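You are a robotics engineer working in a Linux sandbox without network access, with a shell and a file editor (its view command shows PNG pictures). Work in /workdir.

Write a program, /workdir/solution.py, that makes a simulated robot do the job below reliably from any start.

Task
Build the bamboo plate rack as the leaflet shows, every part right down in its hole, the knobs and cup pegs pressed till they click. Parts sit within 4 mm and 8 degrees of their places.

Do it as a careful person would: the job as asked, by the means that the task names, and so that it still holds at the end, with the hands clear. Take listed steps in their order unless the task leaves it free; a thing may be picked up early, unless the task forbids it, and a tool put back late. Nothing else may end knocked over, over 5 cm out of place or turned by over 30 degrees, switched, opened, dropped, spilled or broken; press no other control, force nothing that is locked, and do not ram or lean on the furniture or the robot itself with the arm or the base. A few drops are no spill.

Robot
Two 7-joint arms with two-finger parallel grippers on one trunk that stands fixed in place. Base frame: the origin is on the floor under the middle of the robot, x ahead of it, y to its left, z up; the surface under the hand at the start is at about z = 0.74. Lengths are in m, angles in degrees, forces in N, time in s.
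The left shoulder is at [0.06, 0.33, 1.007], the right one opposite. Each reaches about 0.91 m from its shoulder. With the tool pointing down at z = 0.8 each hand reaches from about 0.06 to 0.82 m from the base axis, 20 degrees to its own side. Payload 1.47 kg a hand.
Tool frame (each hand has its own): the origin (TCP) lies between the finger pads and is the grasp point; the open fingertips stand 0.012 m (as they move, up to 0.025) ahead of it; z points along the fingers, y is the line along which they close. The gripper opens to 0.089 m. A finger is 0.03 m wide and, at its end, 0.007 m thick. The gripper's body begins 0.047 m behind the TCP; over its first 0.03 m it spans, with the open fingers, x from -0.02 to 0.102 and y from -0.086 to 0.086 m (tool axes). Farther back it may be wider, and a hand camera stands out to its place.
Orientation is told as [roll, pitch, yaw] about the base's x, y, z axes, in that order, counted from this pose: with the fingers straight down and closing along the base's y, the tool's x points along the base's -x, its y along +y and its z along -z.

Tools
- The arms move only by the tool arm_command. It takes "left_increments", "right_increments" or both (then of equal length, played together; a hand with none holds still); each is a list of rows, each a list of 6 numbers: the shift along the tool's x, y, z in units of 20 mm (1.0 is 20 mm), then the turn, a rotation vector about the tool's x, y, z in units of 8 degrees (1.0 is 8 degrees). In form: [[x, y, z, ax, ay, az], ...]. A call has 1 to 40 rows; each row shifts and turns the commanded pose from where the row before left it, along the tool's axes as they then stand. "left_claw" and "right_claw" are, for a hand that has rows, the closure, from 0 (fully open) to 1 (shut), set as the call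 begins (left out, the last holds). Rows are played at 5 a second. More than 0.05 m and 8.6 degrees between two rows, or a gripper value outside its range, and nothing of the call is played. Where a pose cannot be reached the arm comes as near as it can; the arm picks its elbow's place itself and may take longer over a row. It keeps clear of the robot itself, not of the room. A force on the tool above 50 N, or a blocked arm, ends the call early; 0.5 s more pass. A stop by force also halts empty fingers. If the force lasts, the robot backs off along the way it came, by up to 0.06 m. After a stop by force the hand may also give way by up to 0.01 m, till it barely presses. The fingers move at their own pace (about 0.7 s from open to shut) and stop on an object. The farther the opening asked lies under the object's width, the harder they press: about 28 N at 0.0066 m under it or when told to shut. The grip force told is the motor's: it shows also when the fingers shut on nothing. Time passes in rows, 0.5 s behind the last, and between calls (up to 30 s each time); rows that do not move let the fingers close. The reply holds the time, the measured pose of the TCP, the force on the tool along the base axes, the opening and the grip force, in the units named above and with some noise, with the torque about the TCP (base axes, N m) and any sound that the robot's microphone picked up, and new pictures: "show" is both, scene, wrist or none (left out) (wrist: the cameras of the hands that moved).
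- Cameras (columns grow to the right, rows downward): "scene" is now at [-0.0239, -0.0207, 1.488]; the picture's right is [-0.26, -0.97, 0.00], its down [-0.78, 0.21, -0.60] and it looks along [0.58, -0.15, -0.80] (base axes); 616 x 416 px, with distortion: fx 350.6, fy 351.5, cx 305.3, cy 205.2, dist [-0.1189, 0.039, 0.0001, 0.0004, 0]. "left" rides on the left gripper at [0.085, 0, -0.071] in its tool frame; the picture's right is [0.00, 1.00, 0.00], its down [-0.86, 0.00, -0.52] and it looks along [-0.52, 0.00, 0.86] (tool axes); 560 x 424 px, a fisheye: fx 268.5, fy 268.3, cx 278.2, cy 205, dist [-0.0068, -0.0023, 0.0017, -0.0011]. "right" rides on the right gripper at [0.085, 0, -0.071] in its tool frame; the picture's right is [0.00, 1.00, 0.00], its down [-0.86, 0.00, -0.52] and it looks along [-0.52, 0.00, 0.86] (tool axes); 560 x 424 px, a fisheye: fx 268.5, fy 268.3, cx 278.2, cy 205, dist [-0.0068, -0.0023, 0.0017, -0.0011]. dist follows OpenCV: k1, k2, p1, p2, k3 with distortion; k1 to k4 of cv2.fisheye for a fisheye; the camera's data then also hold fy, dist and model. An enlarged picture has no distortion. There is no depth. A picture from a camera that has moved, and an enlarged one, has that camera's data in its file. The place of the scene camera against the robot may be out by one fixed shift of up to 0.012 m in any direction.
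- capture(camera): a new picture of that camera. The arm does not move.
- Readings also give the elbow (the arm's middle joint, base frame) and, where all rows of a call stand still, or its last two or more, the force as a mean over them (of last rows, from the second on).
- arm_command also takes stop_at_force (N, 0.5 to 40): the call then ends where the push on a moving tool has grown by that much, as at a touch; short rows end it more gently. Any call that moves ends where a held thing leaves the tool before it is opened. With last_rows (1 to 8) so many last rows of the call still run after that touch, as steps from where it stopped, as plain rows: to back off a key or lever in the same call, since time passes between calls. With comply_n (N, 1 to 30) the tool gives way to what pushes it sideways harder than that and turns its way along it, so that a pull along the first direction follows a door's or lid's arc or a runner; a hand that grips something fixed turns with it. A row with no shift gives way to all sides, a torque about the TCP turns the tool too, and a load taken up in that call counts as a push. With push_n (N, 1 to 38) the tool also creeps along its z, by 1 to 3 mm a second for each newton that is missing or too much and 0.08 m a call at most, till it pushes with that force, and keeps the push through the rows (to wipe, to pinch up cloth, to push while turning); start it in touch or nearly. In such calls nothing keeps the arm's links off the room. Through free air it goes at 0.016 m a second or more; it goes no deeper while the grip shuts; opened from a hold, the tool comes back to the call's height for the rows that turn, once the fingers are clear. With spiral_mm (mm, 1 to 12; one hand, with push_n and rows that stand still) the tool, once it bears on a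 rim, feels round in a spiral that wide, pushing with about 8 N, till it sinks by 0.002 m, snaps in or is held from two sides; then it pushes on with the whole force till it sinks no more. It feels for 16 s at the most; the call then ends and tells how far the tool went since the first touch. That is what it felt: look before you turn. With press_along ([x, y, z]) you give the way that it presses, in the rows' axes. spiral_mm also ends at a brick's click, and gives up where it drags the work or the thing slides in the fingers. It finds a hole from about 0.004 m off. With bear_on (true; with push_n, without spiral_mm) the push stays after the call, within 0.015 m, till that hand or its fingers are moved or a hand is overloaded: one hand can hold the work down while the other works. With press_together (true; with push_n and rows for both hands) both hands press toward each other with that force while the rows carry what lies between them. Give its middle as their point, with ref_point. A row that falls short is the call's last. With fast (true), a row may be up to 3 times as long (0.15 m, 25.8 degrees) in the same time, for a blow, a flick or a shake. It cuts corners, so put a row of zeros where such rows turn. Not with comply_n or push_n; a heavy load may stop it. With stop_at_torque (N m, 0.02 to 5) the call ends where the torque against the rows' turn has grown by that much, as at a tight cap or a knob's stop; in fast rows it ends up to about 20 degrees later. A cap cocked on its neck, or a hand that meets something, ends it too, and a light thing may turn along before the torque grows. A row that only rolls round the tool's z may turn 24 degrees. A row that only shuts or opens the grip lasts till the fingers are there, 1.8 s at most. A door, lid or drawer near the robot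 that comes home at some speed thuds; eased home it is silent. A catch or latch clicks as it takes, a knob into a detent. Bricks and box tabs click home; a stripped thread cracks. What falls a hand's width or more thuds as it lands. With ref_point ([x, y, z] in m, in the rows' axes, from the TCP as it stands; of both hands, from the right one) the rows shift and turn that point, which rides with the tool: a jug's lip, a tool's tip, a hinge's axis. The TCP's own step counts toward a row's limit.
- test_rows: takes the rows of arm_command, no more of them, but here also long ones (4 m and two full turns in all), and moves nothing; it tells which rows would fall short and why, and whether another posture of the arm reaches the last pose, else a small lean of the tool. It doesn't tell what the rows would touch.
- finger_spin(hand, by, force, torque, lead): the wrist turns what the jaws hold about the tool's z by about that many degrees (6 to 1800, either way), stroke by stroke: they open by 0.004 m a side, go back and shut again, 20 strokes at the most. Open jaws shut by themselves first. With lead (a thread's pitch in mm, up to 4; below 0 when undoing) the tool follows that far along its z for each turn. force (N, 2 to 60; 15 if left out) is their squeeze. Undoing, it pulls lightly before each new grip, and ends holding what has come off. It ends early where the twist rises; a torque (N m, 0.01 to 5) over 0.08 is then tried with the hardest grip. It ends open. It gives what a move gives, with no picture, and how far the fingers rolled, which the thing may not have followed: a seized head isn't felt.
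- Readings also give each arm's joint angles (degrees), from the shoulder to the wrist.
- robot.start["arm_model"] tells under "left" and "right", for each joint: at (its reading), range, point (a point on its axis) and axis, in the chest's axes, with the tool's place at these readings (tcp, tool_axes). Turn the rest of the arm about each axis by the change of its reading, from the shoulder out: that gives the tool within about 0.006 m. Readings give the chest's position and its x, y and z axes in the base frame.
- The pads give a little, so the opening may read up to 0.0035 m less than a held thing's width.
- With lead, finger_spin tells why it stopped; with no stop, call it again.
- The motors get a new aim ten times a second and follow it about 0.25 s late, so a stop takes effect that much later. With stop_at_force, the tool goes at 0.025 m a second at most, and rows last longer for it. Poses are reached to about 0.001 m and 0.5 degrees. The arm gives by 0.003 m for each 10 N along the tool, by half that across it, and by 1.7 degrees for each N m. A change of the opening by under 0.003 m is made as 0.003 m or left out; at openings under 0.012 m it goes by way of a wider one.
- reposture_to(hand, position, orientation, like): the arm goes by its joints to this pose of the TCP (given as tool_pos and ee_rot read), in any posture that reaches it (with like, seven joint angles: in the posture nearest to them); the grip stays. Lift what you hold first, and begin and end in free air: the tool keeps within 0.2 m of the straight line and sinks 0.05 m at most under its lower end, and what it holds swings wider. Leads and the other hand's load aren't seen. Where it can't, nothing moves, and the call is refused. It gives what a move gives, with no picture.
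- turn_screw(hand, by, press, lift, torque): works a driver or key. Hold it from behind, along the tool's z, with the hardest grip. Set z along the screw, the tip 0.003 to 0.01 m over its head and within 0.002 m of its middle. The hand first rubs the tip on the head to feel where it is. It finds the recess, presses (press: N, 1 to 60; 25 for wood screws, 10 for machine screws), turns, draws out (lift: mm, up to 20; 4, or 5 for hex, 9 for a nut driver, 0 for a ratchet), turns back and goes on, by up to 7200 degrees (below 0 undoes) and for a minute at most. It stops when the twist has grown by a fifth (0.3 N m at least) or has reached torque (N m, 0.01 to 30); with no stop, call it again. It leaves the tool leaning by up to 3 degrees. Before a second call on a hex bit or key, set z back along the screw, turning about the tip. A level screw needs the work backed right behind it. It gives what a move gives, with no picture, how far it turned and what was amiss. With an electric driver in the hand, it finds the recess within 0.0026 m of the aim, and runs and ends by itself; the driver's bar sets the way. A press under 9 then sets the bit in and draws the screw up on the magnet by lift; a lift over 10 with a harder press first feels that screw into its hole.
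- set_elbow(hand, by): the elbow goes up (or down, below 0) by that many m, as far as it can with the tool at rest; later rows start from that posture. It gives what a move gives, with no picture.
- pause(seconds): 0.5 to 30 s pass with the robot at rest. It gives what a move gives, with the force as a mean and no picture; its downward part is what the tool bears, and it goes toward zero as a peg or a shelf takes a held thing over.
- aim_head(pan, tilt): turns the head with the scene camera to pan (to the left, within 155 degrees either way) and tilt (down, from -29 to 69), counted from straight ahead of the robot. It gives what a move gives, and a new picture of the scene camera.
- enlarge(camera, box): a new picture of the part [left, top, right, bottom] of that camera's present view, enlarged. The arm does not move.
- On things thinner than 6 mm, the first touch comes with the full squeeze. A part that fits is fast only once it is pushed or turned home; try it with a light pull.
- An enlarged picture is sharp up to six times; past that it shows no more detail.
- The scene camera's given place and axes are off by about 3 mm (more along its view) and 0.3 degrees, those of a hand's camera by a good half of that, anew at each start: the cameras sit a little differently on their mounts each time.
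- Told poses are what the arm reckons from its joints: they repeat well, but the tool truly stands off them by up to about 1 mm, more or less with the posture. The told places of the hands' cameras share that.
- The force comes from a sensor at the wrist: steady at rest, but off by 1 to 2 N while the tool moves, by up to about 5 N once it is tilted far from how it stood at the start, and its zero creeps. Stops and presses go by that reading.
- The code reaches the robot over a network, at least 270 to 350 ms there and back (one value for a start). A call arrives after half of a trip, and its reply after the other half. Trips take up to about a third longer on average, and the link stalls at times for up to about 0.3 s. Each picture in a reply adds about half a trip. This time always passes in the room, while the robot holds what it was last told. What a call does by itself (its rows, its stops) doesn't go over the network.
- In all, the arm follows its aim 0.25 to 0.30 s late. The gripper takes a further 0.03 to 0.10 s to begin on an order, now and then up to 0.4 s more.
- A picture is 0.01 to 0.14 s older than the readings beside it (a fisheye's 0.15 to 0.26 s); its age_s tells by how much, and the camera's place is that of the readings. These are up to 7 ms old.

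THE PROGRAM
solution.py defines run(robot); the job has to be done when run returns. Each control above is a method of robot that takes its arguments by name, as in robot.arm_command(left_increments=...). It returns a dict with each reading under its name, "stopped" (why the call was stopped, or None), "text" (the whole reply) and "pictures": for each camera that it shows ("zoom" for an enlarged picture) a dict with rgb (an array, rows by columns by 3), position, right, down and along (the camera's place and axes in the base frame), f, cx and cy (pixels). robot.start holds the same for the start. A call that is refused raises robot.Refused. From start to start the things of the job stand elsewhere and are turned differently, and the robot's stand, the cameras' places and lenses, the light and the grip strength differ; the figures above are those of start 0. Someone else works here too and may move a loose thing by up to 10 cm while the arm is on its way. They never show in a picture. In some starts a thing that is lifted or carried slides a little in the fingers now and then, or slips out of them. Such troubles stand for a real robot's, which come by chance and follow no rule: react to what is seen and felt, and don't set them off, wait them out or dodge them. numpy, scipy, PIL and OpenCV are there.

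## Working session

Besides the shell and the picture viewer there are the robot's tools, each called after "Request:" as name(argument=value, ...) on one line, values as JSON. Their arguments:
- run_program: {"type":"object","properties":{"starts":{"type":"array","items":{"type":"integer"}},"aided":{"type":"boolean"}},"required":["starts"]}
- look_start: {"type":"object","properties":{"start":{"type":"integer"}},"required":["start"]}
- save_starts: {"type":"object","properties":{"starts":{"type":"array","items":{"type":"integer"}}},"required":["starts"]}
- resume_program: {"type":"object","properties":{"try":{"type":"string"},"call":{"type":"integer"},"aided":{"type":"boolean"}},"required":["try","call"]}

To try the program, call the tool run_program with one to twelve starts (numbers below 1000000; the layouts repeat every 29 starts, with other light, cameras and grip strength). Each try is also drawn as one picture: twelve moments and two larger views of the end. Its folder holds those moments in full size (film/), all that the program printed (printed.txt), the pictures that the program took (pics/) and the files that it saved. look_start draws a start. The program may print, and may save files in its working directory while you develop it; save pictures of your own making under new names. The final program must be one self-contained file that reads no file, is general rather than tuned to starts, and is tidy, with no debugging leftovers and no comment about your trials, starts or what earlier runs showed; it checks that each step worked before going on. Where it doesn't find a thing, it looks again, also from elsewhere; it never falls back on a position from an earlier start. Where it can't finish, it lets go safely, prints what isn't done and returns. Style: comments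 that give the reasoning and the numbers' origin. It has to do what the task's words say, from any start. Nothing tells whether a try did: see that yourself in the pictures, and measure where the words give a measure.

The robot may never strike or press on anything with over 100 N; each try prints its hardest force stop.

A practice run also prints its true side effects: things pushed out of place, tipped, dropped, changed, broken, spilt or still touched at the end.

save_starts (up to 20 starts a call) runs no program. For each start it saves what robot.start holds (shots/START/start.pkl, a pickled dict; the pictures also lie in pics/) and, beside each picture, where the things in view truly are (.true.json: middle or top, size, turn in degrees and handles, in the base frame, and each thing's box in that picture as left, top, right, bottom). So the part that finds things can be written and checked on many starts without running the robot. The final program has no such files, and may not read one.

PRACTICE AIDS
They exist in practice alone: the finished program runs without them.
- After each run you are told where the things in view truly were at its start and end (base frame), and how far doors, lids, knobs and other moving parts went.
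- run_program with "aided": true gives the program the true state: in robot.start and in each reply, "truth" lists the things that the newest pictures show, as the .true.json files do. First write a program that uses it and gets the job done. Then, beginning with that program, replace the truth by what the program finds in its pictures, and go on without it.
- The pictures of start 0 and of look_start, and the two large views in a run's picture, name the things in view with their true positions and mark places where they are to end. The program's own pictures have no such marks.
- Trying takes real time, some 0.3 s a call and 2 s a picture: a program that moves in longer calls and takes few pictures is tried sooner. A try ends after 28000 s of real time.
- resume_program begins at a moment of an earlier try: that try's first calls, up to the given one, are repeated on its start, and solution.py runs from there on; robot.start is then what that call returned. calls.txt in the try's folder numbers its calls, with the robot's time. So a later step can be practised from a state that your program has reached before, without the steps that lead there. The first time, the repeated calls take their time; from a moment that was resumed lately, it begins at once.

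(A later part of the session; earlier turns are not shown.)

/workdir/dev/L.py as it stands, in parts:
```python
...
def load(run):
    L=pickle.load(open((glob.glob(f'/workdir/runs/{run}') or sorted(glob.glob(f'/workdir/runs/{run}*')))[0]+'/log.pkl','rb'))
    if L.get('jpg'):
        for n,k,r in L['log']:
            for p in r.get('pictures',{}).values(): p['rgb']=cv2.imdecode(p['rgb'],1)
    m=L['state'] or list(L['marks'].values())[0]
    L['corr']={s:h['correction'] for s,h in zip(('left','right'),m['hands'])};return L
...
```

```bash
cd /workdir; cat dev/wrap.py; cat build.py; cat tr.sh; cat dev/off.py; cat dev/plan.py
```

```text
# ---- development harness (not part of the final program) ----
import pickle, re, os, base64, zlib, sys, traceback
class Logged:
    def __init__(self, robot):
        self.robot, self.start, self.log = robot, robot.start, []
        self.Refused = robot.Refused; self.held = []; self.hands = []
        self.trace = open('trace.txt', 'w')
    def note(self, *a):
        print(*a, file=self.trace, flush=True)
    def __getattr__(self, name):
        def call(**k):
            r = getattr(self.robot, name)(**k)
            self.log.append((name, k, r)); self.held.append([None if h.load is None else (h.load.kind.name, h.held) for h in self.hands])
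            side = 'left' if 'left_increments' in k or k.get('hand') == 'left' or k.get('camera') == 'left' else 'right'
            extra = [l for l in r['text'].split('\n') if not re.match(r'(left_|right_|time_s|chest|head pan|\w+ joints allow)', l)]
            o = {a: b for a, b in k.items() if not a.endswith('increments') and a not in ('position', 'orientation', 'like', 'hand')}
            if name in ('arm_command', 'reposture_to', 'pause'):
                self.note('%d t=%.1f %s n=%d' % (len(self.log) + BASE, r['time_s'], side[0], len(k.get(side + '_increments', []))), r[side + '_tool_pos'], r[side + '_ee_rot'], 'F', r[side + '_force'], 'w', r[side + '_width'], r[side + '_gripper_force'],
                          {a[-8:]: (round(b, 2) if isinstance(b, float) else b) for a, b in o.items()}, 'J', r[side + '_joint angles'], re.sub(r'the force on the tool changed.*?got', '', ' '.join(extra))[:260])
            else:
                self.note(len(self.log) + BASE, name, o, ' '.join(extra)[:200] if name == 'test_rows' else '')
            return r
        return call
def overlay(fit,view=None,scale=1):
    view=view or fit.views[-1]
    im=np.clip(view.rgb,0,255).astype(np.uint8).copy()
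    im=cv2.resize(im,None,fx=scale,fy=scale,interpolation=cv2.INTER_CUBIC) if scale!=1 else im
    _,px,_,_=fit.outline(view)
    for u,v in (px+0.5)*scale-0.5: cv2.circle(im,(int(round(u*16)),int(round(v*16))),12,(255,0,0),-1,cv2.LINE_AA,4)
    for vw,_,m,_ in fit.matches:
        if vw is view:
            for u,v in (m+0.5)*scale-0.5: cv2.circle(im,(int(round(u*16)),int(round(v*16))),12,(0,255,255),-1,cv2.LINE_AA,4)
    return im
def fmt(c): return '[%.2f %.2f %.2f | %.2f %.2f %.2f]'%(*(c[:3]/MM),*(c[3:]/DEG))
KINDS = {k.name: k for k in (POSTS, PEGS, KNOBS, POTS, RAILS, HOOPS)}
def snapshot(job):
    def thing(t):
        d = {k: v for k, v in t.__dict__.items() if k not in ('balls', 'finder', 'misses')}
        d['kind'] = t.kind and t.kind.name; d['parent'] = None if t.parent is None else job.things.index(t.parent)
        if t.kind: d['seat'] = next((i for i, s in enumerate(job.SEATS) if s is t.seat), None)
        return d
    return dict(ground=job.ground, things=[thing(t) for t in job.things], hands=[dict(aim=h.aim, correction=h.correction, claw=h.claw, lens=h.lens, mount=h.mount) for h in job.hands])
def restore(job, s):
    job.add = lambda thing, views: job.things.append(thing); job.obstacles = lambda *a: np.random.rand(5, 4); job.wide_views = lambda *a: []
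    for h in job.hands: h.swing = lambda *a: None
    job.survey(); del job.add, job.wide_views, job.obstacles
    for h in job.hands: del h.swing
    for t, d in zip(job.things, s['things']):
        t.local = d['local']; t.parent = None if d['parent'] is None else job.things[d['parent']]
        if t.kind:
            t.astray = d.get('astray', False); t.sunk = d['sunk']; t.seat = job.SEATS[d['seat']] if d.get('seat') is not None else (job.SEATS[0]._replace() if d.get('seated') else None)
    for h, d in zip(job.hands, s['hands']): h.__dict__.update(d)
    job.ground = s['ground'] if 'ground' in s else ConvexHull(job.obstacles(job.leaflet)[:, :2]).equations
plain_run = run
def some_drops(*sets):
    def choose(robot):
        rng = np.random.default_rng(int(abs(robot.start['right_tool_pos'][1]) * 1e4) + sets[0][0])
        return {k: rng.uniform(0.1, 0.9) for k in sets[rng.integers(len(sets))]}
    return choose
def run(robot):
    import time
    global Job
    state = pickle.loads(zlib.decompress(base64.b64decode(STATE))) if STATE else None
    if state: robot.start['pictures'] = {h: dict(d['lens'], rgb=np.zeros((2, 2, 3))) for h, d in zip(('left', 'right'), state['hands'])}
    if state: robot.start['arm_model'] = state['arm_model']
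    R = Logged(robot); marks = {}; count = [0]; stats = []; falls = []; drops = dict(DROPS(robot) if callable(DROPS) else DROPS)
    init = Fit.__init__
    def show(self, who, t=0):
        count[0] += 1; name = 'fit_%03d_%d_%s' % (len(R.log) + BASE, count[0], who)
        R.note('   ', name, self.shape.look, fmt(self.change), 'sup %.2f sw %.2f n=%d' % (self.support, self.swell / MM, sum(len(m[1]) for m in self.matches)))
        cv2.imwrite(name + '.jpg', overlay(self)[::-1, ::-1, ::-1], [cv2.IMWRITE_JPEG_QUALITY, 88])
    recent = []
    def logged_fit(self, *a, **k):
        init(self, *a, **k); f = sys._getframe(1); who = f.f_code.co_name
        if who.startswith('<'): who = f.f_back.f_code.co_name
        if who in ('fit_in_hand', 'fit_fallen'): recent.append(self)
        else: show(self, who)
        if who == 'stands' and self.support < 0.55: print('  stands %.2f' % self.support)
    Fit.__init__ = logged_fit
    arrive, spiral, press = Hand.arrive, Hand.spiral, Hand.press
    def logged_arrive(self, g):
        m = untwist(inv(g) @ self.now)
        if np.linalg.norm(m[:3]) > 1.2 * MM: R.note('      miss', fmt(m))
        arrive(self, g)
    def logged_spiral(self, w):
        z, t = self.now[2, 3], self.reply['time_s']; spiral(self, w)
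        stats.append('sp%s%.0f/%.0fs' % (self.load.name[-4:] if self.load else '', (z - self.now[2, 3]) / MM, self.reply['time_s'] - t))
    Hand.arrive, Hand.spiral = logged_arrive, logged_spiral
    Plain = Job
    class Dev(Plain):
        def __init__(self, robot):
            Plain.__init__(self, robot); R.hands = self.hands; self.SEATS = Plain.seats(self)
        def seats(self): return self.SEATS
        def survey(self):
            if state and not hasattr(self, 'restoring'):
                self.restoring = True; restore(self, state)
                if 'slip' in state:
                    h, kind, held, at = state['slip']
                    for hand in self.hands: hand.aim = hand.now
                    part = min((t for t in self.things if t.name == kind and t.seat is None), key=lambda t: np.linalg.norm(t.pose[:2, 3] - at[:2]))
                    part.come_loose(self.hands[h].now @ held); self.hands[h].claw = 1.0; self.find_fallen(part)
            else: Plain.survey(self)
        def fit_in_hand(self, hand, views, floor=0.0):
            old = hand.held; del recent[:]; Plain.fit_in_hand(self, hand, views, floor)
            T = views[-1].told @ inv(hand.mount); k = int(np.argmin([np.abs(f.pose - T @ hand.held).max() for f in recent]))
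            show(recent[k], 'hand%d' % k); mid = [0, 0, hand.load.kind.shape.height / 2]
            d = (apply(hand.held, mid) - apply(old, mid)) / MM; R.note('      held change', np.round(d, 1), 'plain sup %.2f' % recent[0].support)
            if np.abs(d).max() > 2.5: stats.append('slid%s%s' % (hand.load.name[-4:], str(np.round(d).astype(int).tolist()).replace(' ', '')))
        def fit_fallen(self, part, views, region):
            del recent[:]; best = Plain.fit_fallen(self, part, views, region); mid = [0, 0, part.kind.shape.height / 2]
            def d(f): return '%s lean %.0f c%s s%.2f' % (np.round(apply(f.pose, mid), 4).tolist(), lean_of(f.pose) / DEG, [int(100 * f.contrast(v)) for v in views], f.support)
            R.note('   fallen', recent.index(best), d(best))
            near = sorted(R.log[-1][2].get('truth') or [], key=lambda t: np.linalg.norm(t['centre'] - apply(best.pose, mid)))[:1]
            R.note('   truth', [(t['name'], t['centre'], t['tilt']) for t in near])
            ims = []
            for v in views:
                u, w = np.clip(v.project(apply(best.pose, mid)), 0, 559).astype(int); h = 280 if part.kind is RAILS else 130
                ims.append(cv2.resize(np.pad(overlay(best, v), ((h, h), (h, h), (0, 0)))[w:w + 2 * h, u:u + 2 * h], (400, 400)))
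            cv2.imwrite('fallen_%03d.jpg' % (len(R.log) + BASE), np.hstack(ims)[..., ::-1])
            falls.append(dict(call=len(R.log) + BASE, state=snapshot(self), part=self.things.index(part), region=region, pose=best.pose))
            stats.append('f%s%.0f' % (part.name[-4:], lean_of(best.pose) / DEG) if best.support > 0.4 else 'f?')
            return best
        def plan_righting(self, part, seat):
            plan, stop = Plain.plan_righting(self, part, seat)
            R.note('   righting', plan.hand.side, 'cost %.1f' % plan.cost, 'lean at take %.0f' % (lean_of(part.pose @ plan.turn @ plan.grip.pose @ inv(tool())) / DEG), 'stop', np.round(stop[:3, 3], 3), '%.0f' % (lean_of(stop) / DEG))
            return plan, stop
        def aim_at_seat(self, hand, seat, turn):
            share = drops.pop(next(i for i, s in enumerate(self.SEATS) if s is seat), None)
            if share is not None:
                goal = moved(seat.parent.pose @ seat.local @ turn @ inv(hand.held), z=seat.kind.depth + seat.kind.hover + 25 * MM)
                other = self.left if hand is self.right else self.right
                if np.linalg.norm((other.aim - self.rest(other))[:3, 3]) > 0.02: self.go(other, self.rest(other))
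                stops = self.route(hand, goal, hand.opening); hand.move(stops[0][0])
                at = share * (len(stops) - 1); i = min(int(at), len(stops) - 2)
                for stop in stops[1:i + 1]: hand.swing(*stop)
                joints = stops[i][1] + (at - i) * (stops[i + 1][1] - stops[i][1]); hand.swing(hand.arm.forward(joints)[0], joints)
                hand.set_opening(hand.width + 12 * MM); hand.play(hand.rows([moved(hand.aim, *(stops[i + 1][0] - stops[i][0])[:3, 3] * 0.1)], 20 * MM) + [STILL] * 2)
            if getattr(self, 'last', None) is seat: stats.append('again' + seat.kind.name[-4:])
            self.last = seat; Plain.aim_at_seat(self, hand, seat, turn)
        def push_home(self, part):
            if part.kind is not KNOBS: stats.append('push' + part.name[-4:])
            Plain.push_home(self, part)
        def find_again(self, thing, near=True):
            old = thing.pose; Plain.find_again(self, thing, near); print('  found', thing.name, np.round((thing.pose - old)[:2, 3] / MM))
        def persist(self, action, *a):
            if action.__name__ == 'calibrate':
                if not state:
                    Plain.persist(self, action, *a); R.note('correction', a[0].side, fmt(untwist(a[0].correction)))
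                return
            k = next(i for i, s in enumerate(self.SEATS) if s is a[0])
            if state and k < state['step']: return
            marks[k] = dict(snapshot(self), call=len(R.log) + BASE, step=k)
            if k >= UNTIL: return
            R.note('==== step', k, a[0].kind.name, 'call', len(R.log) + BASE)
            dropped = k in drops; n = len(stats)
            try:
                Plain.persist(self, action, *a)
                if dropped: stats.append('OK%d' % k)
            except Trouble as e:
                if not dropped or k < 3: raise
                stats.append('LOST%d' % k); print('  lost:', e)
                for h in self.hands:
                    if h.load: self.put_back(h)
                for t in self.things:
                    if t.astray: t.astray, t.seat, t.pose = False, self.SEATS[0]._replace(), moved(t.pose, z=-5 * (bottom(t.pose, t.balls) > 0.79))
    Job = Dev; tinit = Trouble.__init__
    def logged_trouble(self, *a):
        tinit(self, *a); R.note('!!!! TROUBLE', a[0])
        if 'truth' in robot.start: R.capture(camera='scene')
    Trouble.__init__ = logged_trouble
    globals()['print'] = lambda *a, **k: None if str(a[0]).startswith('Trying') and DROPS else __import__('builtins').print(*a, **k)
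    try:
        plain_run(R)
    except Exception:
        print(traceback.format_exc().strip().split('\n')[-1][-200:]); R.note(traceback.format_exc())
    finally:
        print(' '.join(stats), 't=%.0f' % R.log[-1][2]['time_s'])
        Fit.__init__, Hand.arrive, Hand.spiral, Job, Trouble.__init__ = init, arrive, spiral, Plain, tinit
        for n, k, r in R.log:
            for p in r.get('pictures', {}).values(): p['rgb'] = cv2.imencode('.jpg', np.asarray(p['rgb'], np.uint8), [cv2.IMWRITE_JPEG_QUALITY, 96])[1]
        pickle.dump(dict(start=robot.start, log=R.log, held=R.held, marks=marks, falls=falls, base=BASE, state=state, jpg=True), open('log.pkl', 'wb'))
"""build.py [until] [run step] -> development solution.py;  build.py final -> the plain program"""
import sys,pickle,base64,zlib,glob
src=''.join(open(f).read() for f in sorted(glob.glob('/workdir/src/*.py')))
a=sys.argv[1:]
if a[:1]==['final']:
    open('/workdir/solution.py','w').write(src);sys.exit()
until=int(a[0]) if a else 99;state='';base=0
if len(a)>1:
    run=sorted(glob.glob(f'/workdir/runs/{a[1]}*'))[0]
    L=pickle.load(open(run+'/log.pkl','rb'));m=L['marks'][int(a[2])];base=m['call'];m['arm_model']=L['start'].get('arm_model') or pickle.load(open('/workdir/shots/0/start.pkl','rb'))['arm_model']
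    if 'ground' not in m:
        exec(open('/workdir/dev/off.py').read(),g:={});m['ground']=g['offline'](a[1],min(L['marks'])).ground
    slip=int(__import__('os').environ.get('SLIP',0))
    if slip:
        import numpy as np
        i=slip-L['base']-1
        while not any(L['held'][i]): i-=1
        h=0 if L['held'][i][0] else 1;kind,held=L['held'][i][h];side=('left','right')[h]
        while L['held'][i-1][h]: i-=1
        m['slip']=(h,kind,held,L['log'][i-1][2][side+'_tool_pos']);base=slip
    state=base64.b64encode(zlib.compress(pickle.dumps(m))).decode();print('resume',run.split('/')[-1],'call',base)
open('/workdir/solution.py','w').write(src+f'\nUNTIL={until}\nBASE={base}\nSTATE={state!r}\n'+open('/workdir/dev/wrap.py').read()+f'\nDROPS={__import__("os").environ.get("DROPS","{}")}\n')
#!/bin/bash
# tr.sh run [from] [to] [width]: trace without joints
d=$(ls -d /workdir/runs/$1* | head -1); sed -n "${2:-1},${3:-9999}p" $d/trace.txt | sed -E "s/ J \[[^]]*\]//; s/'(t_claw|t_claw|eft_claw|ght_claw)': /c/; s/stopped in row/STOP/; s/the force on the tool changed by as much as was asked; the command[^.]*\././; s/\{|\}|'//g; s/, /,/g" | cut -c1-${4:-200}
# offline job at a mark of a run
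exec(open('/workdir/dev/L.py').read())
DROPS={};UNTIL=99;BASE=0;STATE='';exec(open('/workdir/dev/wrap.py').read())
class Rb: pass
def offline(run,step):
    L=pickle.load(open(sorted(glob.glob(f'/workdir/runs/{run}*'))[0]+'/log.pkl','rb'));m=L['marks'][step]
    r=Rb();r.start=dict(L['start']);r.start['pictures']={h:dict(d['lens'],rgb=np.zeros((2,2,3))) for h,d in zip(('left','right'),m['hands'])}
    j=Job(r);j.SEATS=j.seats();restore(j,m)
    for h in j.hands:
        rs=[x[2] for x in L['log'][:max(m['call']-L['base'],0)] if h.side+'_tool_pos' in x[2]]
        if rs: h.reply=rs[-1]
    return j
# plan.py RUN [indices]: plan_righting offline at the recorded finds
import sys;argv=sys.argv[1:];sys.argv=sys.argv[:1]
exec(open('/workdir/dev/falls.py').read())
for run in argv[0].split(','):
  for i,(L,f,j,part,views,truth) in enumerate(fall_cases(run)):
    if len(argv)>1 and str(i) not in argv[1:]: continue
    part.come_loose(f['pose']);t0=time.time()
    if not hasattr(j,'ground'): j.ground=offline(run,0).ground
    tk=list(j.takes(part,RIGHTING[part.kind][0]))
    print(run,i,part.name,np.round(apply(inv(j.frame.pose)@part.pose,[0,0,part.kind.shape.height/2]),3),'lean %.0f'%(lean_of(part.pose)/DEG),len(tk),end=' ')
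    try:
        plan,stop=j.plan_righting(part,next(s for s in j.SEATS[::-1] if s.kind is part.kind))
        print(plan.hand.side,'cost %.1f/%.1f play %.0f'%(plan.cost,plan.grip.cost,plan.grip.play/MM),'hand lean %.0f -> %.0f'%(lean_of(part.pose@plan.turn@plan.grip.pose@inv(tool()))/DEG,lean_of(stop@plan.grip.pose@inv(tool()))/DEG),np.round(stop[:3,3],3),'%.0f'%(lean_of(stop)/DEG),end=' ')
    except Trouble as e: print(e,end=' ')
    print('%.0fs'%(time.time()-t0))
```

```bash
cd /workdir; grep -n -E "TROUBLE|====|fallen|truth|righting" runs/030_start2/trace.txt | cut -c1-200 | head -60; echo; grep -n -E "TROUBLE|====|fallen|truth|righting" runs/030_start8/trace.txt | cut -c1-200 | head -40
```

```text
48:==== step 0 post call 36
75:==== step 1 post call 57
90:!!!! TROUBLE the post has slipped out of the fingers
102:   fallen 14 [0.574, -0.3829, 0.8279] lean 0 c[79, 78, 76] s0.99
103:   truth [('rack post', [0.573, -0.384, 0.827], 0)]
127:==== step 2 cup rail call 98
140:!!!! TROUBLE the cup rail has slipped out of the fingers
151:   fallen 15 [0.4012, -0.0915, 0.7543] lean 90 c[80, 82, 78] s0.97
152:   truth [('cup rail', [0.4, -0.092, 0.753], 90)]
153:   righting right cost -0.4 lean at take 0 stop [ 0.387 -0.071  0.746] 45
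175:   fallen 0 [0.3848, -0.0728, 0.748] lean 0 c[80, 82, 80] s0.96
176:   truth [('cup rail', [0.384, -0.073, 0.748], 0)]
201:==== step 3 knob call 159
242:==== step 4 knob call 192
254:!!!! TROUBLE the knob has slipped out of the fingers
265:   fallen 12 [0.4582, -0.3078, 0.751] lean 0 c[72, 78, 78] s0.97
266:   truth [('post knob', [0.457, -0.308, 0.751], 0)]
305:==== step 5 cup peg call 243
338:==== step 6 cup peg call 270
371:==== step 7 cup peg call 296
385:!!!! TROUBLE the cup peg has slipped out of the fingers
400:   fallen 3 [0.6093, -0.1909, 0.7841] lean 90 c[72, 73, 73] s0.95
401:   truth [('cup peg', [0.609, -0.192, 0.783], 90)]
402:   righting right cost 3.9 lean at take 38 stop [ 0.387 -0.071  0.74 ] 0
425:   fallen 19 [0.3939, -0.0809, 0.7491] lean 88 c[82, 82, 82] s1.00
426:   truth [('cup peg', [0.393, -0.082, 0.748], 88)]
427:   righting right cost 0.2 lean at take 18 stop [0.386 0.004 0.74 ] 0
451:   fallen 0 [0.387, 0.0014, 0.778] lean 0 c[77, 77, 77] s1.00
452:   truth [('cup peg', [0.387, 0.002, 0.778], 0)]
472:!!!! TROUBLE the rack isn't where it was
488:!!!! TROUBLE the rack isn't where it was
504:!!!! TROUBLE the rack isn't where it was
520:!!!! TROUBLE the rack isn't where it was
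528:==== step 8 cup peg call 425
549:!!!! TROUBLE the rack isn't where it was
565:!!!! TROUBLE the rack isn't where it was
581:!!!! TROUBLE the rack isn't where it was
597:!!!! TROUBLE the rack isn't where it was
613:!!!! TROUBLE the rack isn't where it was

46:==== step 0 post call 36
73:==== step 1 post call 57
100:==== step 2 cup rail call 78
107:!!!! TROUBLE the cup rail isn't where it was
116:!!!! TROUBLE no hand reaches both a cup rail and its seat
126:!!!! TROUBLE no hand reaches both a cup rail and its seat
134:!!!! TROUBLE no hand reaches both a cup rail and its seat
142:!!!! TROUBLE no hand reaches both a cup rail and its seat
```

```bash
cd /workdir; ./tr.sh 030_start2 75 135 190 | grep -v -E "enlarge|capture"; ls runs/030_start2 | grep -E "fit_0(8|9)|fallen"
```

```text
==== step 1 post call 57
58 t=113.7 r n=1 [0.6179,0.0303,0.9512] [0.2,0.1,0.5] F [-0.2,-0.4,-0.6] w 0.0277 0.1 c0.68 
      miss [-0.12 0.20 1.91 | 0.09 -0.04 -0.08]
59 t=117.8 r n=0 [0.5429,-0.2137,0.9595] [-0.1,0.2,-168.6] F [-0.3,-0.4,0.1] w 0.0277 0.0  
60 t=121.6 r n=0 [0.597,-0.435,0.9533] [0.0,-0.1,21.9] F [0.1,-0.1,0.0] w 0.0277 0.0  
61 t=123.4 r n=4 [0.5969,-0.4344,0.9156] [0.0,-0.1,22.0] F [-0.2,-0.3,0.0] w 0.0355 0.1 c0.59 
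    fit_062_11_sight wood [1.97 0.05 0.23 | -0.20 0.09 -0.00] sup 0.93 sw 0.02 n=249
63 t=125.9 r n=1 [0.5992,-0.4345,0.9074] [-0.3,0.3,22.0] F [-0.4,-0.3,0.1] w 0.0355 0.1 c0.59 
64 t=130.2 r n=13 [0.6,-0.4336,0.8443] [-0.3,0.3,22.0] F [-0.1,-0.2,0.1] w 0.0355 0.1 at_force: 5,c0.59 
65 t=132.1 r n=3 [0.6,-0.4336,0.8443] [-0.3,0.3,22.0] F [-0.1,-0.3,0.1] w 0.0179 28.0 c1.0 
66 t=134.0 r n=5 [0.5992,-0.4336,0.8734] [-0.3,0.2,22.0] F [-0.4,-0.4,-0.4] w 0.0179 27.4 c1.0 
67 t=135.8 r n=3 [0.5993,-0.4335,0.9501] [-0.3,0.3,22.0] F [-0.1,-0.5,-0.3] w 0.0179 28.3 c1.0 
68 t=138.8 r n=0 [0.5736,-0.3805,0.9512] [-0.2,0.0,120.9] F [-0.3,-0.3,-0.2] w 0.0179 27.8  
69 t=140.2 r n=3 [0.5689,-0.3721,0.9509] [0.1,0.3,120.9] F [-0.2,-0.3,0.1] w 0.0304 0.1 c0.66 heard: thud
!!!! TROUBLE the post has slipped out of the fingers
71 t=142.2 r n=2 [0.5691,-0.3725,1.0074] [0.1,0.3,120.8] F [-0.3,-0.3,-0.5] w 0.0304 0.1 c0.66 
72 t=147.2 r n=0 [0.5295,-0.3696,1.0199] [-0.1,-0.3,-35.1] F [-0.1,-0.3,0.1] w 0.0304 0.1  
73 t=149.2 r n=3 [0.5295,-0.3696,1.0199] [-0.1,-0.3,-34.6] F [-0.1,-0.3,0.0] w 0.0889 0.0 c0.0 
75 t=152.6 r n=0 [0.5296,-0.3696,1.0199] [0.0,-0.1,-124.7] F [-0.2,-0.3,-0.1] w 0.0889 0.0  
76 t=154.1 r n=3 [0.5295,-0.3696,1.02] [0.0,-0.1,-124.6] F [-0.1,-0.4,0.2] w 0.0889 0.0 c0.0 
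78 t=157.5 r n=0 [0.5298,-0.3691,1.02] [-0.1,0.0,145.0] F [-0.1,-0.5,0.1] w 0.0889 0.2  
79 t=159.0 r n=3 [0.5298,-0.3692,1.0199] [-0.1,0.0,145.1] F [0.0,-0.3,-0.2] w 0.0889 0.0 c0.0 
   fallen 14 [0.574,-0.3829,0.8279] lean 0 c[79,78,76] s0.99
   truth [(rack post,[0.573,-0.384,0.827],0)]
81 t=171.3 r n=0 [0.5737,-0.3824,0.9301] [0.1,-0.2,-48.3] F [-0.1,-0.2,0.2] w 0.0889 0.0  
82 t=173.2 r n=3 [0.5736,-0.3824,0.9303] [0.1,-0.2,-48.3] F [-0.3,-0.3,0.1] w 0.0355 0.1 c0.59 
    fit_083_12_sight wood [-0.10 0.54 0.15 | 0.08 0.10 0.00] sup 0.92 sw -0.03 n=264
84 t=175.0 r n=1 [0.5738,-0.3826,0.9229] [0.0,-0.1,-48.3] F [0.1,-0.2,0.1] w 0.0355 0.1 c0.59 
85 t=178.4 r n=13 [0.5746,-0.3822,0.8586] [0.1,-0.1,-48.3] F [-0.2,-0.4,0.0] w 0.0355 0.1 at_force: 5,c0.59 
86 t=180.2 r n=3 [0.5744,-0.3822,0.859] [0.0,-0.2,-48.3] F [-0.4,-0.5,0.4] w 0.0179 27.9 c1.0 
87 t=181.7 r n=3 [0.5739,-0.3822,0.8743] [0.1,-0.2,-48.3] F [0.0,-0.4,-0.5] w 0.0179 28.2 c1.0 
88 t=183.2 r n=2 [0.5741,-0.3823,0.9304] [0.0,-0.1,-48.3] F [-0.4,-0.1,-0.1] w 0.0179 27.9 c1.0 
89 t=184.5 r n=0 [0.6206,-0.269,0.9316] [-0.1,0.0,-29.6] F [-0.1,-0.4,-0.4] w 0.0179 28.5  
90 t=186.1 r n=3 [0.6199,-0.2693,0.9193] [0.0,0.0,-29.4] F [-0.3,-0.1,-0.3] w 0.0179 27.7 c1.0 
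92 t=188.1 r n=3 [0.6205,-0.2691,0.8936] [0.0,0.0,-29.4] F [-0.2,-0.3,0.0] w 0.0179 27.9 c1.0 
    fit_093_13_hand0 wood [0.36 0.57 0.92 | 0.31 -0.36 0.00] sup 0.87 sw -0.12 n=221
      held change [0.3 0.5 0.9] plain sup 0.87
    fit_093_14_aim_at_seat hole [0.49 -0.52 -0.06 | -0.00 -0.00 0.00] sup 0.95 sw -0.05 n=60
94 t=191.0 r n=3 [0.6201,-0.2709,0.8831] [0.5,0.2,-29.4] F [-0.2,-0.3,-0.1] w 0.0179 27.5 c1.0 
95 t=195.3 r n=21 [0.6209,-0.271,0.8572] [0.5,0.1,-29.4] F [-0.4,-0.6,0.3] w 0.0179 28.3 at_force: 9,c1.0 STOP 17 (right hand): 
96 t=197.1 r n=3 [0.6208,-0.2707,0.857] [0.4,0.1,-29.4] F [-0.2,-0.3,0.0] w 0.0285 0.2 c0.68 
97 t=199.8 r n=9 [0.6206,-0.2703,0.9284] [0.4,0.4,-29.4] F [-0.1,-0.4,-0.1] w 0.0285 0.1 c0.68 
    fit_098_15_stands wood [-2.06 0.13 0.42 | -0.03 1.50 0.00] sup 0.81 sw -0.03 n=234
==== step 2 cup rail call 98
99 t=205.2 r n=0 [0.4516,-0.1664,0.908] [0.1,0.2,-158.6] F [0.0,-0.4,0.0] w 0.0285 0.0  
100 t=209.1 r n=0 [0.3796,-0.1163,0.8734] [-0.2,0.0,72.2] F [-0.1,-0.5,0.1] w 0.0285 0.0  
101 t=211.0 r n=5 [0.3801,-0.1159,0.7969] [-0.1,0.0,72.2] F [-0.2,-0.4,0.3] w 0.0445 0.1 c0.5 
    fit_102_16_sight hole [-1.79 1.54 -0.03 | 0.18 -0.05 0.87] sup 0.98 sw -0.16 n=127
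103 t=212.9 r n=1 [0.3781,-0.114,0.7892] [-0.2,0.0,72.7] F [0.0,-0.2,0.0] w 0.0445 0.0 c0.5 
104 t=214.8 r n=5 [0.3782,-0.1144,0.7672] [-0.2,0.0,72.7] F [-0.2,-0.4,0.2] w 0.0445 0.1 at_force: 5,c0.5 
105 t=216.8 r n=3 [0.378,-0.1144,0.7672] [-0.2,0.0,72.8] F [-0.1,-0.5,0.0] w 0.0261 28.0 c1.0 
fallen_080.jpg
fallen_119.jpg
fallen_140.jpg
fallen_212.jpg
fallen_322.jpg
fallen_344.jpg
fallen_367.jpg
fit_083_12_sight.jpg
fit_093_13_hand0.jpg
fit_093_14_aim_at_seat.jpg
fit_098_15_stands.jpg
```

```bash
cd /workdir; ./tr.sh 030_start2 384 475 190 | grep -v -E "enlarge|capture"; python3 - <<'E'
import pickle,numpy as np
L=pickle.load(open('/workdir/runs/030_start2/log.pkl','rb'))
last=None
for i,(n,k,r) in enumerate(L['log']):
    t=r.get('truth')
    if t:
        p=[(x['centre'],x['tilt']) for x in t if 'post' in x['name'] and 'knob' not in x['name'] or 'rail' in x['name']]
        s=str([(np.round(a,3).tolist(),b) for a,b in p])
        if s!=last and i>150: print(i+1,s)
        last=s
E
```

```text
308 t=632.4 r n=4 [0.6051,-0.181,0.9712] [-4.9,-4.7,77.9] F [0.3,-0.4,0.0] w 0.0257 0.1 c0.71 
!!!! TROUBLE the cup peg has slipped out of the fingers
310 t=634.4 r n=2 [0.6048,-0.1802,1.0275] [-5.0,-4.7,77.9] F [0.4,-0.5,-0.5] w 0.0257 0.1 c0.71 
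311 t=638.0 r n=0 [0.4638,-0.187,1.0273] [-0.1,3.4,-148.5] F [0.3,-0.5,-0.1] w 0.0257 0.0  
312 t=641.9 r n=0 [0.5623,-0.1941,1.0273] [-0.2,-0.1,-15.0] F [0.3,-0.4,0.0] w 0.0257 0.1  
313 t=643.4 r n=3 [0.5619,-0.1946,1.02] [-0.2,0.0,-15.1] F [0.3,-0.7,0.1] w 0.0885 0.0 c0.0 
315 t=645.2 r n=1 [0.5619,-0.1945,1.0399] [-0.2,0.0,-15.1] F [0.3,-0.4,-0.2] w 0.0885 0.1 c0.0 
316 t=648.1 r n=0 [0.562,-0.1945,1.0401] [-0.2,0.2,-105.1] F [0.3,-0.6,0.1] w 0.0885 0.0  
317 t=649.6 r n=3 [0.562,-0.1944,1.02] [0.1,0.1,-105.0] F [0.1,-0.5,0.0] w 0.0885 0.0 c0.0 
319 t=651.3 r n=1 [0.5616,-0.1946,1.0395] [0.1,0.1,-105.0] F [0.2,-0.5,0.0] w 0.0885 0.0 c0.0 
320 t=654.1 r n=0 [0.5617,-0.1945,1.0398] [-0.1,0.2,165.2] F [0.2,-0.6,0.3] w 0.0885 0.1  
321 t=655.7 r n=3 [0.5617,-0.1946,1.0197] [-0.1,0.2,165.3] F [0.3,-0.4,0.1] w 0.0885 0.1 c0.0 
   fallen 3 [0.6093,-0.1909,0.7841] lean 90 c[72,73,73] s0.95
   truth [(cup peg,[0.609,-0.192,0.783],90)]
   righting right cost 3.9 lean at take 38 stop [ 0.387 -0.071  0.74 ] 0
323 t=674.0 r n=0 [0.5929,-0.1993,0.9331] [18.1,-33.7,-3.2] F [0.1,-0.5,0.1] w 0.0885 0.0  
324 t=676.2 r n=6 [0.594,-0.1988,0.8388] [18.0,-33.6,-3.0] F [0.1,-0.3,0.2] w 0.0324 0.1 c0.64 
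325 t=677.3 r n=1 [0.5939,-0.1987,0.8307] [18.0,-33.6,-3.0] F [0.0,-0.4,0.4] w 0.0324 0.0 c0.64 
326 t=681.1 r n=13 [0.5932,-0.1985,0.8062] [18.0,-33.6,-2.9] F [-0.3,-0.1,0.8] w 0.0324 0.1 at_force: 3,c0.64 STOP 13 (right hand): 
327 t=683.0 r n=3 [0.5933,-0.1985,0.8062] [18.0,-33.6,-2.9] F [0.1,-0.4,0.2] w 0.014 27.6 c1.0 
328 t=684.6 r n=3 [0.5933,-0.1992,0.8208] [18.0,-33.6,-2.9] F [0.1,-0.6,0.1] w 0.014 27.5 c1.0 
329 t=686.9 r n=5 [0.5927,-0.1996,0.9601] [18.0,-33.5,-3.0] F [-0.2,-0.3,-1.5] w 0.0137 27.9 c1.0 heard: pop
330 t=696.2 r n=40 [0.4676,-0.1217,0.9222] [-37.9,5.1,-162.6] F [0.8,-0.2,0.6] w 0.0137 28.0 c1.0 
331 t=701.1 r n=20 [0.3979,-0.0905,0.9596] [-0.6,55.2,-59.9] F [1.5,-0.4,1.2] w 0.0137 27.8 c1.0 
332 t=703.5 r n=7 [0.3981,-0.0901,0.8207] [-0.1,55.0,-59.8] F [1.4,-0.1,1.1] w 0.0137 28.1 c1.0 
333 t=708.1 r n=18 [0.3985,-0.0905,0.7886] [-0.2,55.0,-59.8] F [1.2,-0.5,1.9] w 0.0137 27.9 at_force: 3,c1.0 STOP 18 (right hand): 
334 t=709.8 r n=3 [0.3985,-0.0905,0.7886] [-0.2,55.0,-59.8] F [1.3,-0.3,1.3] w 0.0242 0.2 c0.73 
335 t=712.7 r n=10 [0.4085,-0.1087,0.8499] [-0.2,55.0,-59.8] F [1.3,-0.3,1.3] w 0.0242 0.1 c0.73 
336 t=714.8 r n=0 [0.3552,-0.096,1.0206] [0.1,-0.1,8.5] F [0.0,-0.4,0.1] w 0.0242 0.1  
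337 t=716.9 r n=3 [0.3553,-0.0958,1.0204] [0.0,0.0,8.5] F [0.1,-0.3,0.2] w 0.0889 0.1 c0.0 
339 t=720.4 r n=0 [0.3554,-0.0963,1.0203] [0.1,0.2,-81.8] F [0.0,-0.6,0.1] w 0.0889 0.1  
340 t=721.9 r n=3 [0.3554,-0.0962,1.0203] [0.1,0.2,-81.7] F [0.1,-0.6,0.1] w 0.0889 0.0 c0.0 
342 t=725.4 r n=0 [0.3556,-0.0958,1.0203] [-0.2,0.0,-171.5] F [0.0,-0.5,0.2] w 0.0889 0.0  
343 t=726.9 r n=3 [0.3556,-0.0958,1.0203] [-0.2,0.0,-171.4] F [0.0,-0.4,0.1] w 0.0889 0.1 c0.0 
   fallen 19 [0.3939,-0.0809,0.7491] lean 88 c[82,82,82] s1.00
   truth [(cup peg,[0.393,-0.082,0.748],88)]
   righting right cost 0.2 lean at take 18 stop [0.386 0.004 0.74 ] 0
345 t=739.0 r n=0 [0.3944,-0.0826,0.8021] [0.3,-18.4,119.7] F [0.3,-0.7,0.0] w 0.0889 0.0  
346 t=740.9 r n=3 [0.3945,-0.0822,0.8025] [0.1,-18.4,119.9] F [0.2,-0.3,0.3] w 0.0316 0.1 c0.64 
347 t=742.0 r n=1 [0.3944,-0.0823,0.7949] [0.2,-18.4,119.9] F [0.4,-0.4,0.7] w 0.0316 0.0 c0.64 
348 t=745.5 r n=13 [0.3947,-0.0816,0.7702] [0.1,-18.4,119.9] F [0.3,0.0,0.3] w 0.0316 0.1 at_force: 3,c0.64 
349 t=747.2 r n=3 [0.3946,-0.0817,0.7702] [0.1,-18.3,119.9] F [0.2,-0.2,0.9] w 0.014 28.5 c1.0 
350 t=748.7 r n=3 [0.3945,-0.0817,0.7846] [0.1,-18.4,119.9] F [0.2,-0.5,0.2] w 0.014 28.2 c1.0 
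351 t=750.5 r n=2 [0.3943,-0.0821,0.844] [0.2,-18.4,119.9] F [0.4,0.0,0.2] w 0.014 27.8 c1.0 
352 t=753.7 r n=0 [0.3713,0.0191,0.8444] [0.0,70.1,135.5] F [-0.9,-1.4,0.3] w 0.014 27.6  
353 t=755.5 r n=4 [0.3707,0.0188,0.8051] [0.0,70.2,135.4] F [-1.1,-1.2,0.1] w 0.014 27.8 c1.0 
354 t=759.4 r n=18 [0.3716,0.0181,0.7801] [0.0,70.2,135.4] F [-1.0,-1.3,0.7] w 0.014 28.3 at_force: 3,c1.0 STOP 16 (right hand): 
355 t=761.2 r n=3 [0.3716,0.0181,0.7801] [-0.1,70.2,135.4] F [-1.1,-1.4,0.1] w 0.0238 0.0 c0.73 
356 t=764.7 r n=13 [0.3549,0.0348,0.855] [-0.1,70.2,135.4] F [-1.0,-1.3,0.0] w 0.0242 0.1 c0.73 
357 t=771.7 r n=0 [0.3597,-0.4401,1.0805] [-0.1,0.0,-50.4] F [0.0,-0.6,0.1] w 0.0242 0.0  
358 t=773.2 r n=3 [0.3598,-0.4399,1.0803] [-0.2,0.0,-50.4] F [0.1,-0.5,0.1] w 0.0242 0.0 c0.73 
359 t=775.8 l n=0 [0.3571,0.0322,1.0196] [0.1,-0.1,-15.2] F [-0.8,0.2,-0.2] w 0.0889 0.0  
360 t=777.3 l n=3 [0.3573,0.0325,1.0199] [0.1,-0.1,-15.1] F [-0.5,0.1,0.0] w 0.0889 0.3 c0.0 
362 t=780.6 l n=0 [0.3582,0.0322,1.0199] [0.1,-0.2,74.8] F [-0.8,0.5,0.2] w 0.0889 0.1  
363 t=782.2 l n=3 [0.3582,0.0322,1.0199] [0.1,-0.2,74.7] F [-1.0,0.4,0.3] w 0.0889 0.1 c0.0 
365 t=785.5 l n=0 [0.3574,0.0324,1.02] [-0.1,0.1,165.1] F [-0.7,0.8,-0.2] w 0.0889 0.1  
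366 t=787.0 l n=3 [0.3575,0.0325,1.0199] [-0.1,0.1,165.0] F [-0.7,0.7,-0.2] w 0.0889 0.0 c0.0 
   fallen 0 [0.387,0.0014,0.778] lean 0 c[77,77,77] s1.00
   truth [(cup peg,[0.387,0.002,0.778],0)]
368 t=799.1 l n=0 [0.36,0.4403,1.0794] [-0.2,0.1,50.1] F [-0.6,0.3,0.1] w 0.0889 0.0  
369 t=800.6 l n=3 [0.3602,0.4401,1.0796] [-0.2,0.0,50.2] F [-0.5,0.4,0.2] w 0.0889 0.1 c0.0 
370 t=803.1 r n=0 [0.3866,0.0014,0.8526] [0.0,-0.2,14.9] F [-0.1,-0.7,0.0] w 0.0242 0.0  
371 t=804.8 r n=3 [0.3866,0.0012,0.8524] [0.0,-0.2,14.9] F [-0.1,-0.7,0.1] w 0.0316 0.0 c0.64 
    fit_372_41_sight wood [1.60 2.11 -0.28 | 0.11 -0.26 -0.00] sup 0.99 sw 0.01 n=274
373 t=806.5 r n=1 [0.3887,0.0039,0.8448] [0.0,-0.2,14.9] F [-0.2,-0.5,0.1] w 0.032 0.0 c0.64 
374 t=810.0 r n=13 [0.3888,0.0033,0.7842] [0.0,-0.1,14.9] F [0.0,-0.8,0.0] w 0.032 0.1 at_force: 5,c0.64 
375 t=812.0 r n=3 [0.389,0.0035,0.7842] [0.0,-0.2,14.9] F [-0.3,-0.7,0.4] w 0.014 27.9 c1.0 
376 t=813.5 r n=3 [0.3887,0.0032,0.7997] [0.0,-0.2,14.9] F [-0.2,-0.6,-0.1] w 0.014 27.9 c1.0 
377 t=816.7 r n=7 [0.3884,0.0031,0.9888] [0.0,-0.1,14.8] F [-0.1,-1.0,0.0] w 0.014 27.6 c1.0 
378 t=823.4 r n=0 [0.6193,-0.1494,0.9886] [0.0,0.0,60.6] F [-0.4,-0.6,0.1] w 0.014 27.7  
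379 t=824.9 r n=3 [0.619,-0.1498,0.9713] [0.0,0.0,60.6] F [-0.3,-0.8,-0.1] w 0.014 28.1 c1.0 
381 t=826.9 r n=3 [0.6192,-0.1499,0.9469] [0.0,0.0,60.6] F [-0.1,-0.7,0.2] w 0.014 27.6 c1.0 
    fit_382_42_hand0 wood [0.31 0.57 0.06 | 0.13 0.19 0.00] sup 0.87 sw 0.06 n=174
      held change [0.3 0.6 0.1] plain sup 0.87
    fit_382_43_aim_at_seat hole [-2.34 -3.40 0.04 | 0.02 0.00 -0.33] sup 0.28 sw 0.04 n=38
!!!! TROUBLE the rack isnt where it was
384 t=835.4 r n=0 [0.5342,-0.1907,1.0798] [0.0,-0.1,-13.8] F [-0.2,-0.5,0.0] w 0.014 28.1  
385 t=836.9 r n=3 [0.5342,-0.1907,1.0799] [0.0,-0.1,-13.8] F [-0.1,-0.7,-0.1] w 0.014 28.1 c1.0 
153 [([0.619, -0.121, 0.912], 0), ([0.616, 0.03, 0.825], 0), ([0.619, -0.271, 0.825], 0)]
155 [([0.619, -0.12, 0.909], 0), ([0.616, 0.03, 0.825], 0), ([0.619, -0.271, 0.825], 0)]
156 [([0.621, -0.12, 0.876], 0), ([0.618, 0.03, 0.826], 1), ([0.62, -0.27, 0.826], 1)]
157 [([0.618, -0.12, 0.876], 0), ([0.617, 0.03, 0.825], 0), ([0.619, -0.271, 0.825], 0)]
176 [([0.619, -0.12, 0.876], 0), ([0.617, 0.03, 0.825], 0), ([0.619, -0.271, 0.825], 0)]
178 [([0.618, -0.12, 0.876], 0), ([0.617, 0.03, 0.825], 0), ([0.619, -0.271, 0.825], 0)]
183 [([0.619, -0.12, 0.876], 0), ([0.617, 0.03, 0.825], 0), ([0.619, -0.271, 0.825], 0)]
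184 [([0.618, -0.12, 0.876], 0), ([0.616, 0.03, 0.825], 0), ([0.619, -0.271, 0.825], 0)]
185 [([0.619, -0.12, 0.876], 0), ([0.617, 0.03, 0.825], 0), ([0.619, -0.271, 0.825], 0)]
186 [([0.618, -0.12, 0.876], 0), ([0.616, 0.03, 0.825], 0), ([0.619, -0.271, 0.825], 0)]
187 [([0.619, -0.12, 0.876], 0), ([0.617, 0.03, 0.825], 0), ([0.619, -0.271, 0.825], 0)]
188 [([0.618, -0.12, 0.876], 0), ([0.616, 0.03, 0.825], 0), ([0.619, -0.271, 0.825], 0)]
189 [([0.618, -0.121, 0.876], 0), ([0.616, 0.029, 0.825], 0), ([0.619, -0.271, 0.826], 0)]
190 [([0.618, -0.12, 0.876], 0), ([0.617, 0.03, 0.825], 0), ([0.619, -0.271, 0.825], 0)]
191 [([0.619, -0.12, 0.876], 0), ([0.617, 0.03, 0.825], 0), ([0.619, -0.271, 0.825], 0)]
192 [([0.618, -0.12, 0.876], 0), ([0.617, 0.03, 0.825], 0), ([0.619, -0.271, 0.825], 0)]
228 [([0.619, -0.12, 0.876], 0), ([0.617, 0.03, 0.826], 0), ([0.62, -0.27, 0.826], 1)]
230 [([0.618, -0.12, 0.876], 0), ([0.617, 0.03, 0.825], 0), ([0.619, -0.271, 0.825], 0)]
235 [([0.619, -0.12, 0.876], 0), ([0.617, 0.03, 0.825], 0), ([0.619, -0.271, 0.825], 0)]
236 [([0.618, -0.121, 0.876], 0), ([0.616, 0.029, 0.825], 0), ([0.619, -0.271, 0.825], 0)]
237 [([0.618, -0.12, 0.876], 0), ([0.617, 0.03, 0.825], 0), ([0.619, -0.271, 0.825], 0)]
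240 [([0.619, -0.12, 0.876], 0), ([0.617, 0.03, 0.825], 0), ([0.619, -0.271, 0.825], 0)]
241 [([0.618, -0.12, 0.876], 0), ([0.617, 0.03, 0.825], 0), ([0.619, -0.271, 0.825], 0)]
242 [([0.619, -0.12, 0.876], 0), ([0.617, 0.03, 0.825], 0), ([0.619, -0.271, 0.825], 0)]
243 [([0.618, -0.12, 0.876], 0), ([0.617, 0.03, 0.825], 0), ([0.619, -0.271, 0.825], 0)]
260 [([0.619, -0.12, 0.876], 0), ([0.617, 0.03, 0.825], 0), ([0.619, -0.271, 0.825], 0)]
261 [([0.618, -0.121, 0.876], 0), ([0.616, 0.029, 0.825], 0), ([0.619, -0.271, 0.825], 0)]
262 [([0.618, -0.12, 0.876], 0), ([0.616, 0.03, 0.825], 0), ([0.619, -0.271, 0.825], 0)]
264 [([0.619, -0.12, 0.876], 0), ([0.617, 0.03, 0.825], 0), ([0.619, -0.271, 0.825], 0)]
265 [([0.618, -0.121, 0.876], 0), ([0.616, 0.029, 0.825], 0), ([0.619, -0.271, 0.825], 0)]
266 [([0.617, -0.121, 0.876], 0), ([0.616, 0.029, 0.825], 0), ([0.619, -0.271, 0.825], 0)]
267 [([0.618, -0.12, 0.876], 0), ([0.616, 0.03, 0.825], 0), ([0.619, -0.271, 0.826], 0)]
268 [([0.618, -0.121, 0.876], 0), ([0.616, 0.029, 0.825], 0), ([0.619, -0.271, 0.825], 0)]
287 [([0.62, -0.121, 0.876], 1), ([0.618, 0.029, 0.826], 1), ([0.62, -0.271, 0.826], 1)]
288 [([0.618, -0.121, 0.876], 0), ([0.616, 0.029, 0.825], 0), ([0.619, -0.271, 0.825], 0)]
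291 [([0.619, -0.121, 0.876], 0), ([0.617, 0.029, 0.825], 0), ([0.619, -0.271, 0.825], 0)]
292 [([0.618, -0.121, 0.876], 0), ([0.616, 0.029, 0.825], 0), ([0.619, -0.271, 0.825], 0)]
293 [([0.619, -0.121, 0.876], 0), ([0.617, 0.029, 0.826], 0), ([0.619, -0.271, 0.826], 0)]
294 [([0.618, -0.121, 0.876], 0), ([0.617, 0.029, 0.825], 0), ([0.619, -0.271, 0.825], 0)]
308 [([0.618, -0.121, 0.876], 0), ([0.616, 0.029, 0.825], 0), ([0.619, -0.271, 0.825], 0)]
324 [([0.618, -0.12, 0.876], 0), ([0.617, 0.03, 0.826], 0), ([0.619, -0.27, 0.826], 0)]
325 [([0.618, -0.12, 0.876], 0), ([0.617, 0.03, 0.825], 0), ([0.619, -0.27, 0.825], 0)]
329 [([0.638, -0.104, 0.91], 15), ([0.621, 0.036, 0.826], 7), ([0.646, -0.26, 0.892], 15)]
330 [([0.647, -0.12, 0.867], 9), ([0.621, 0.029, 0.826], 4), ([0.66, -0.264, 0.808], 10)]
```

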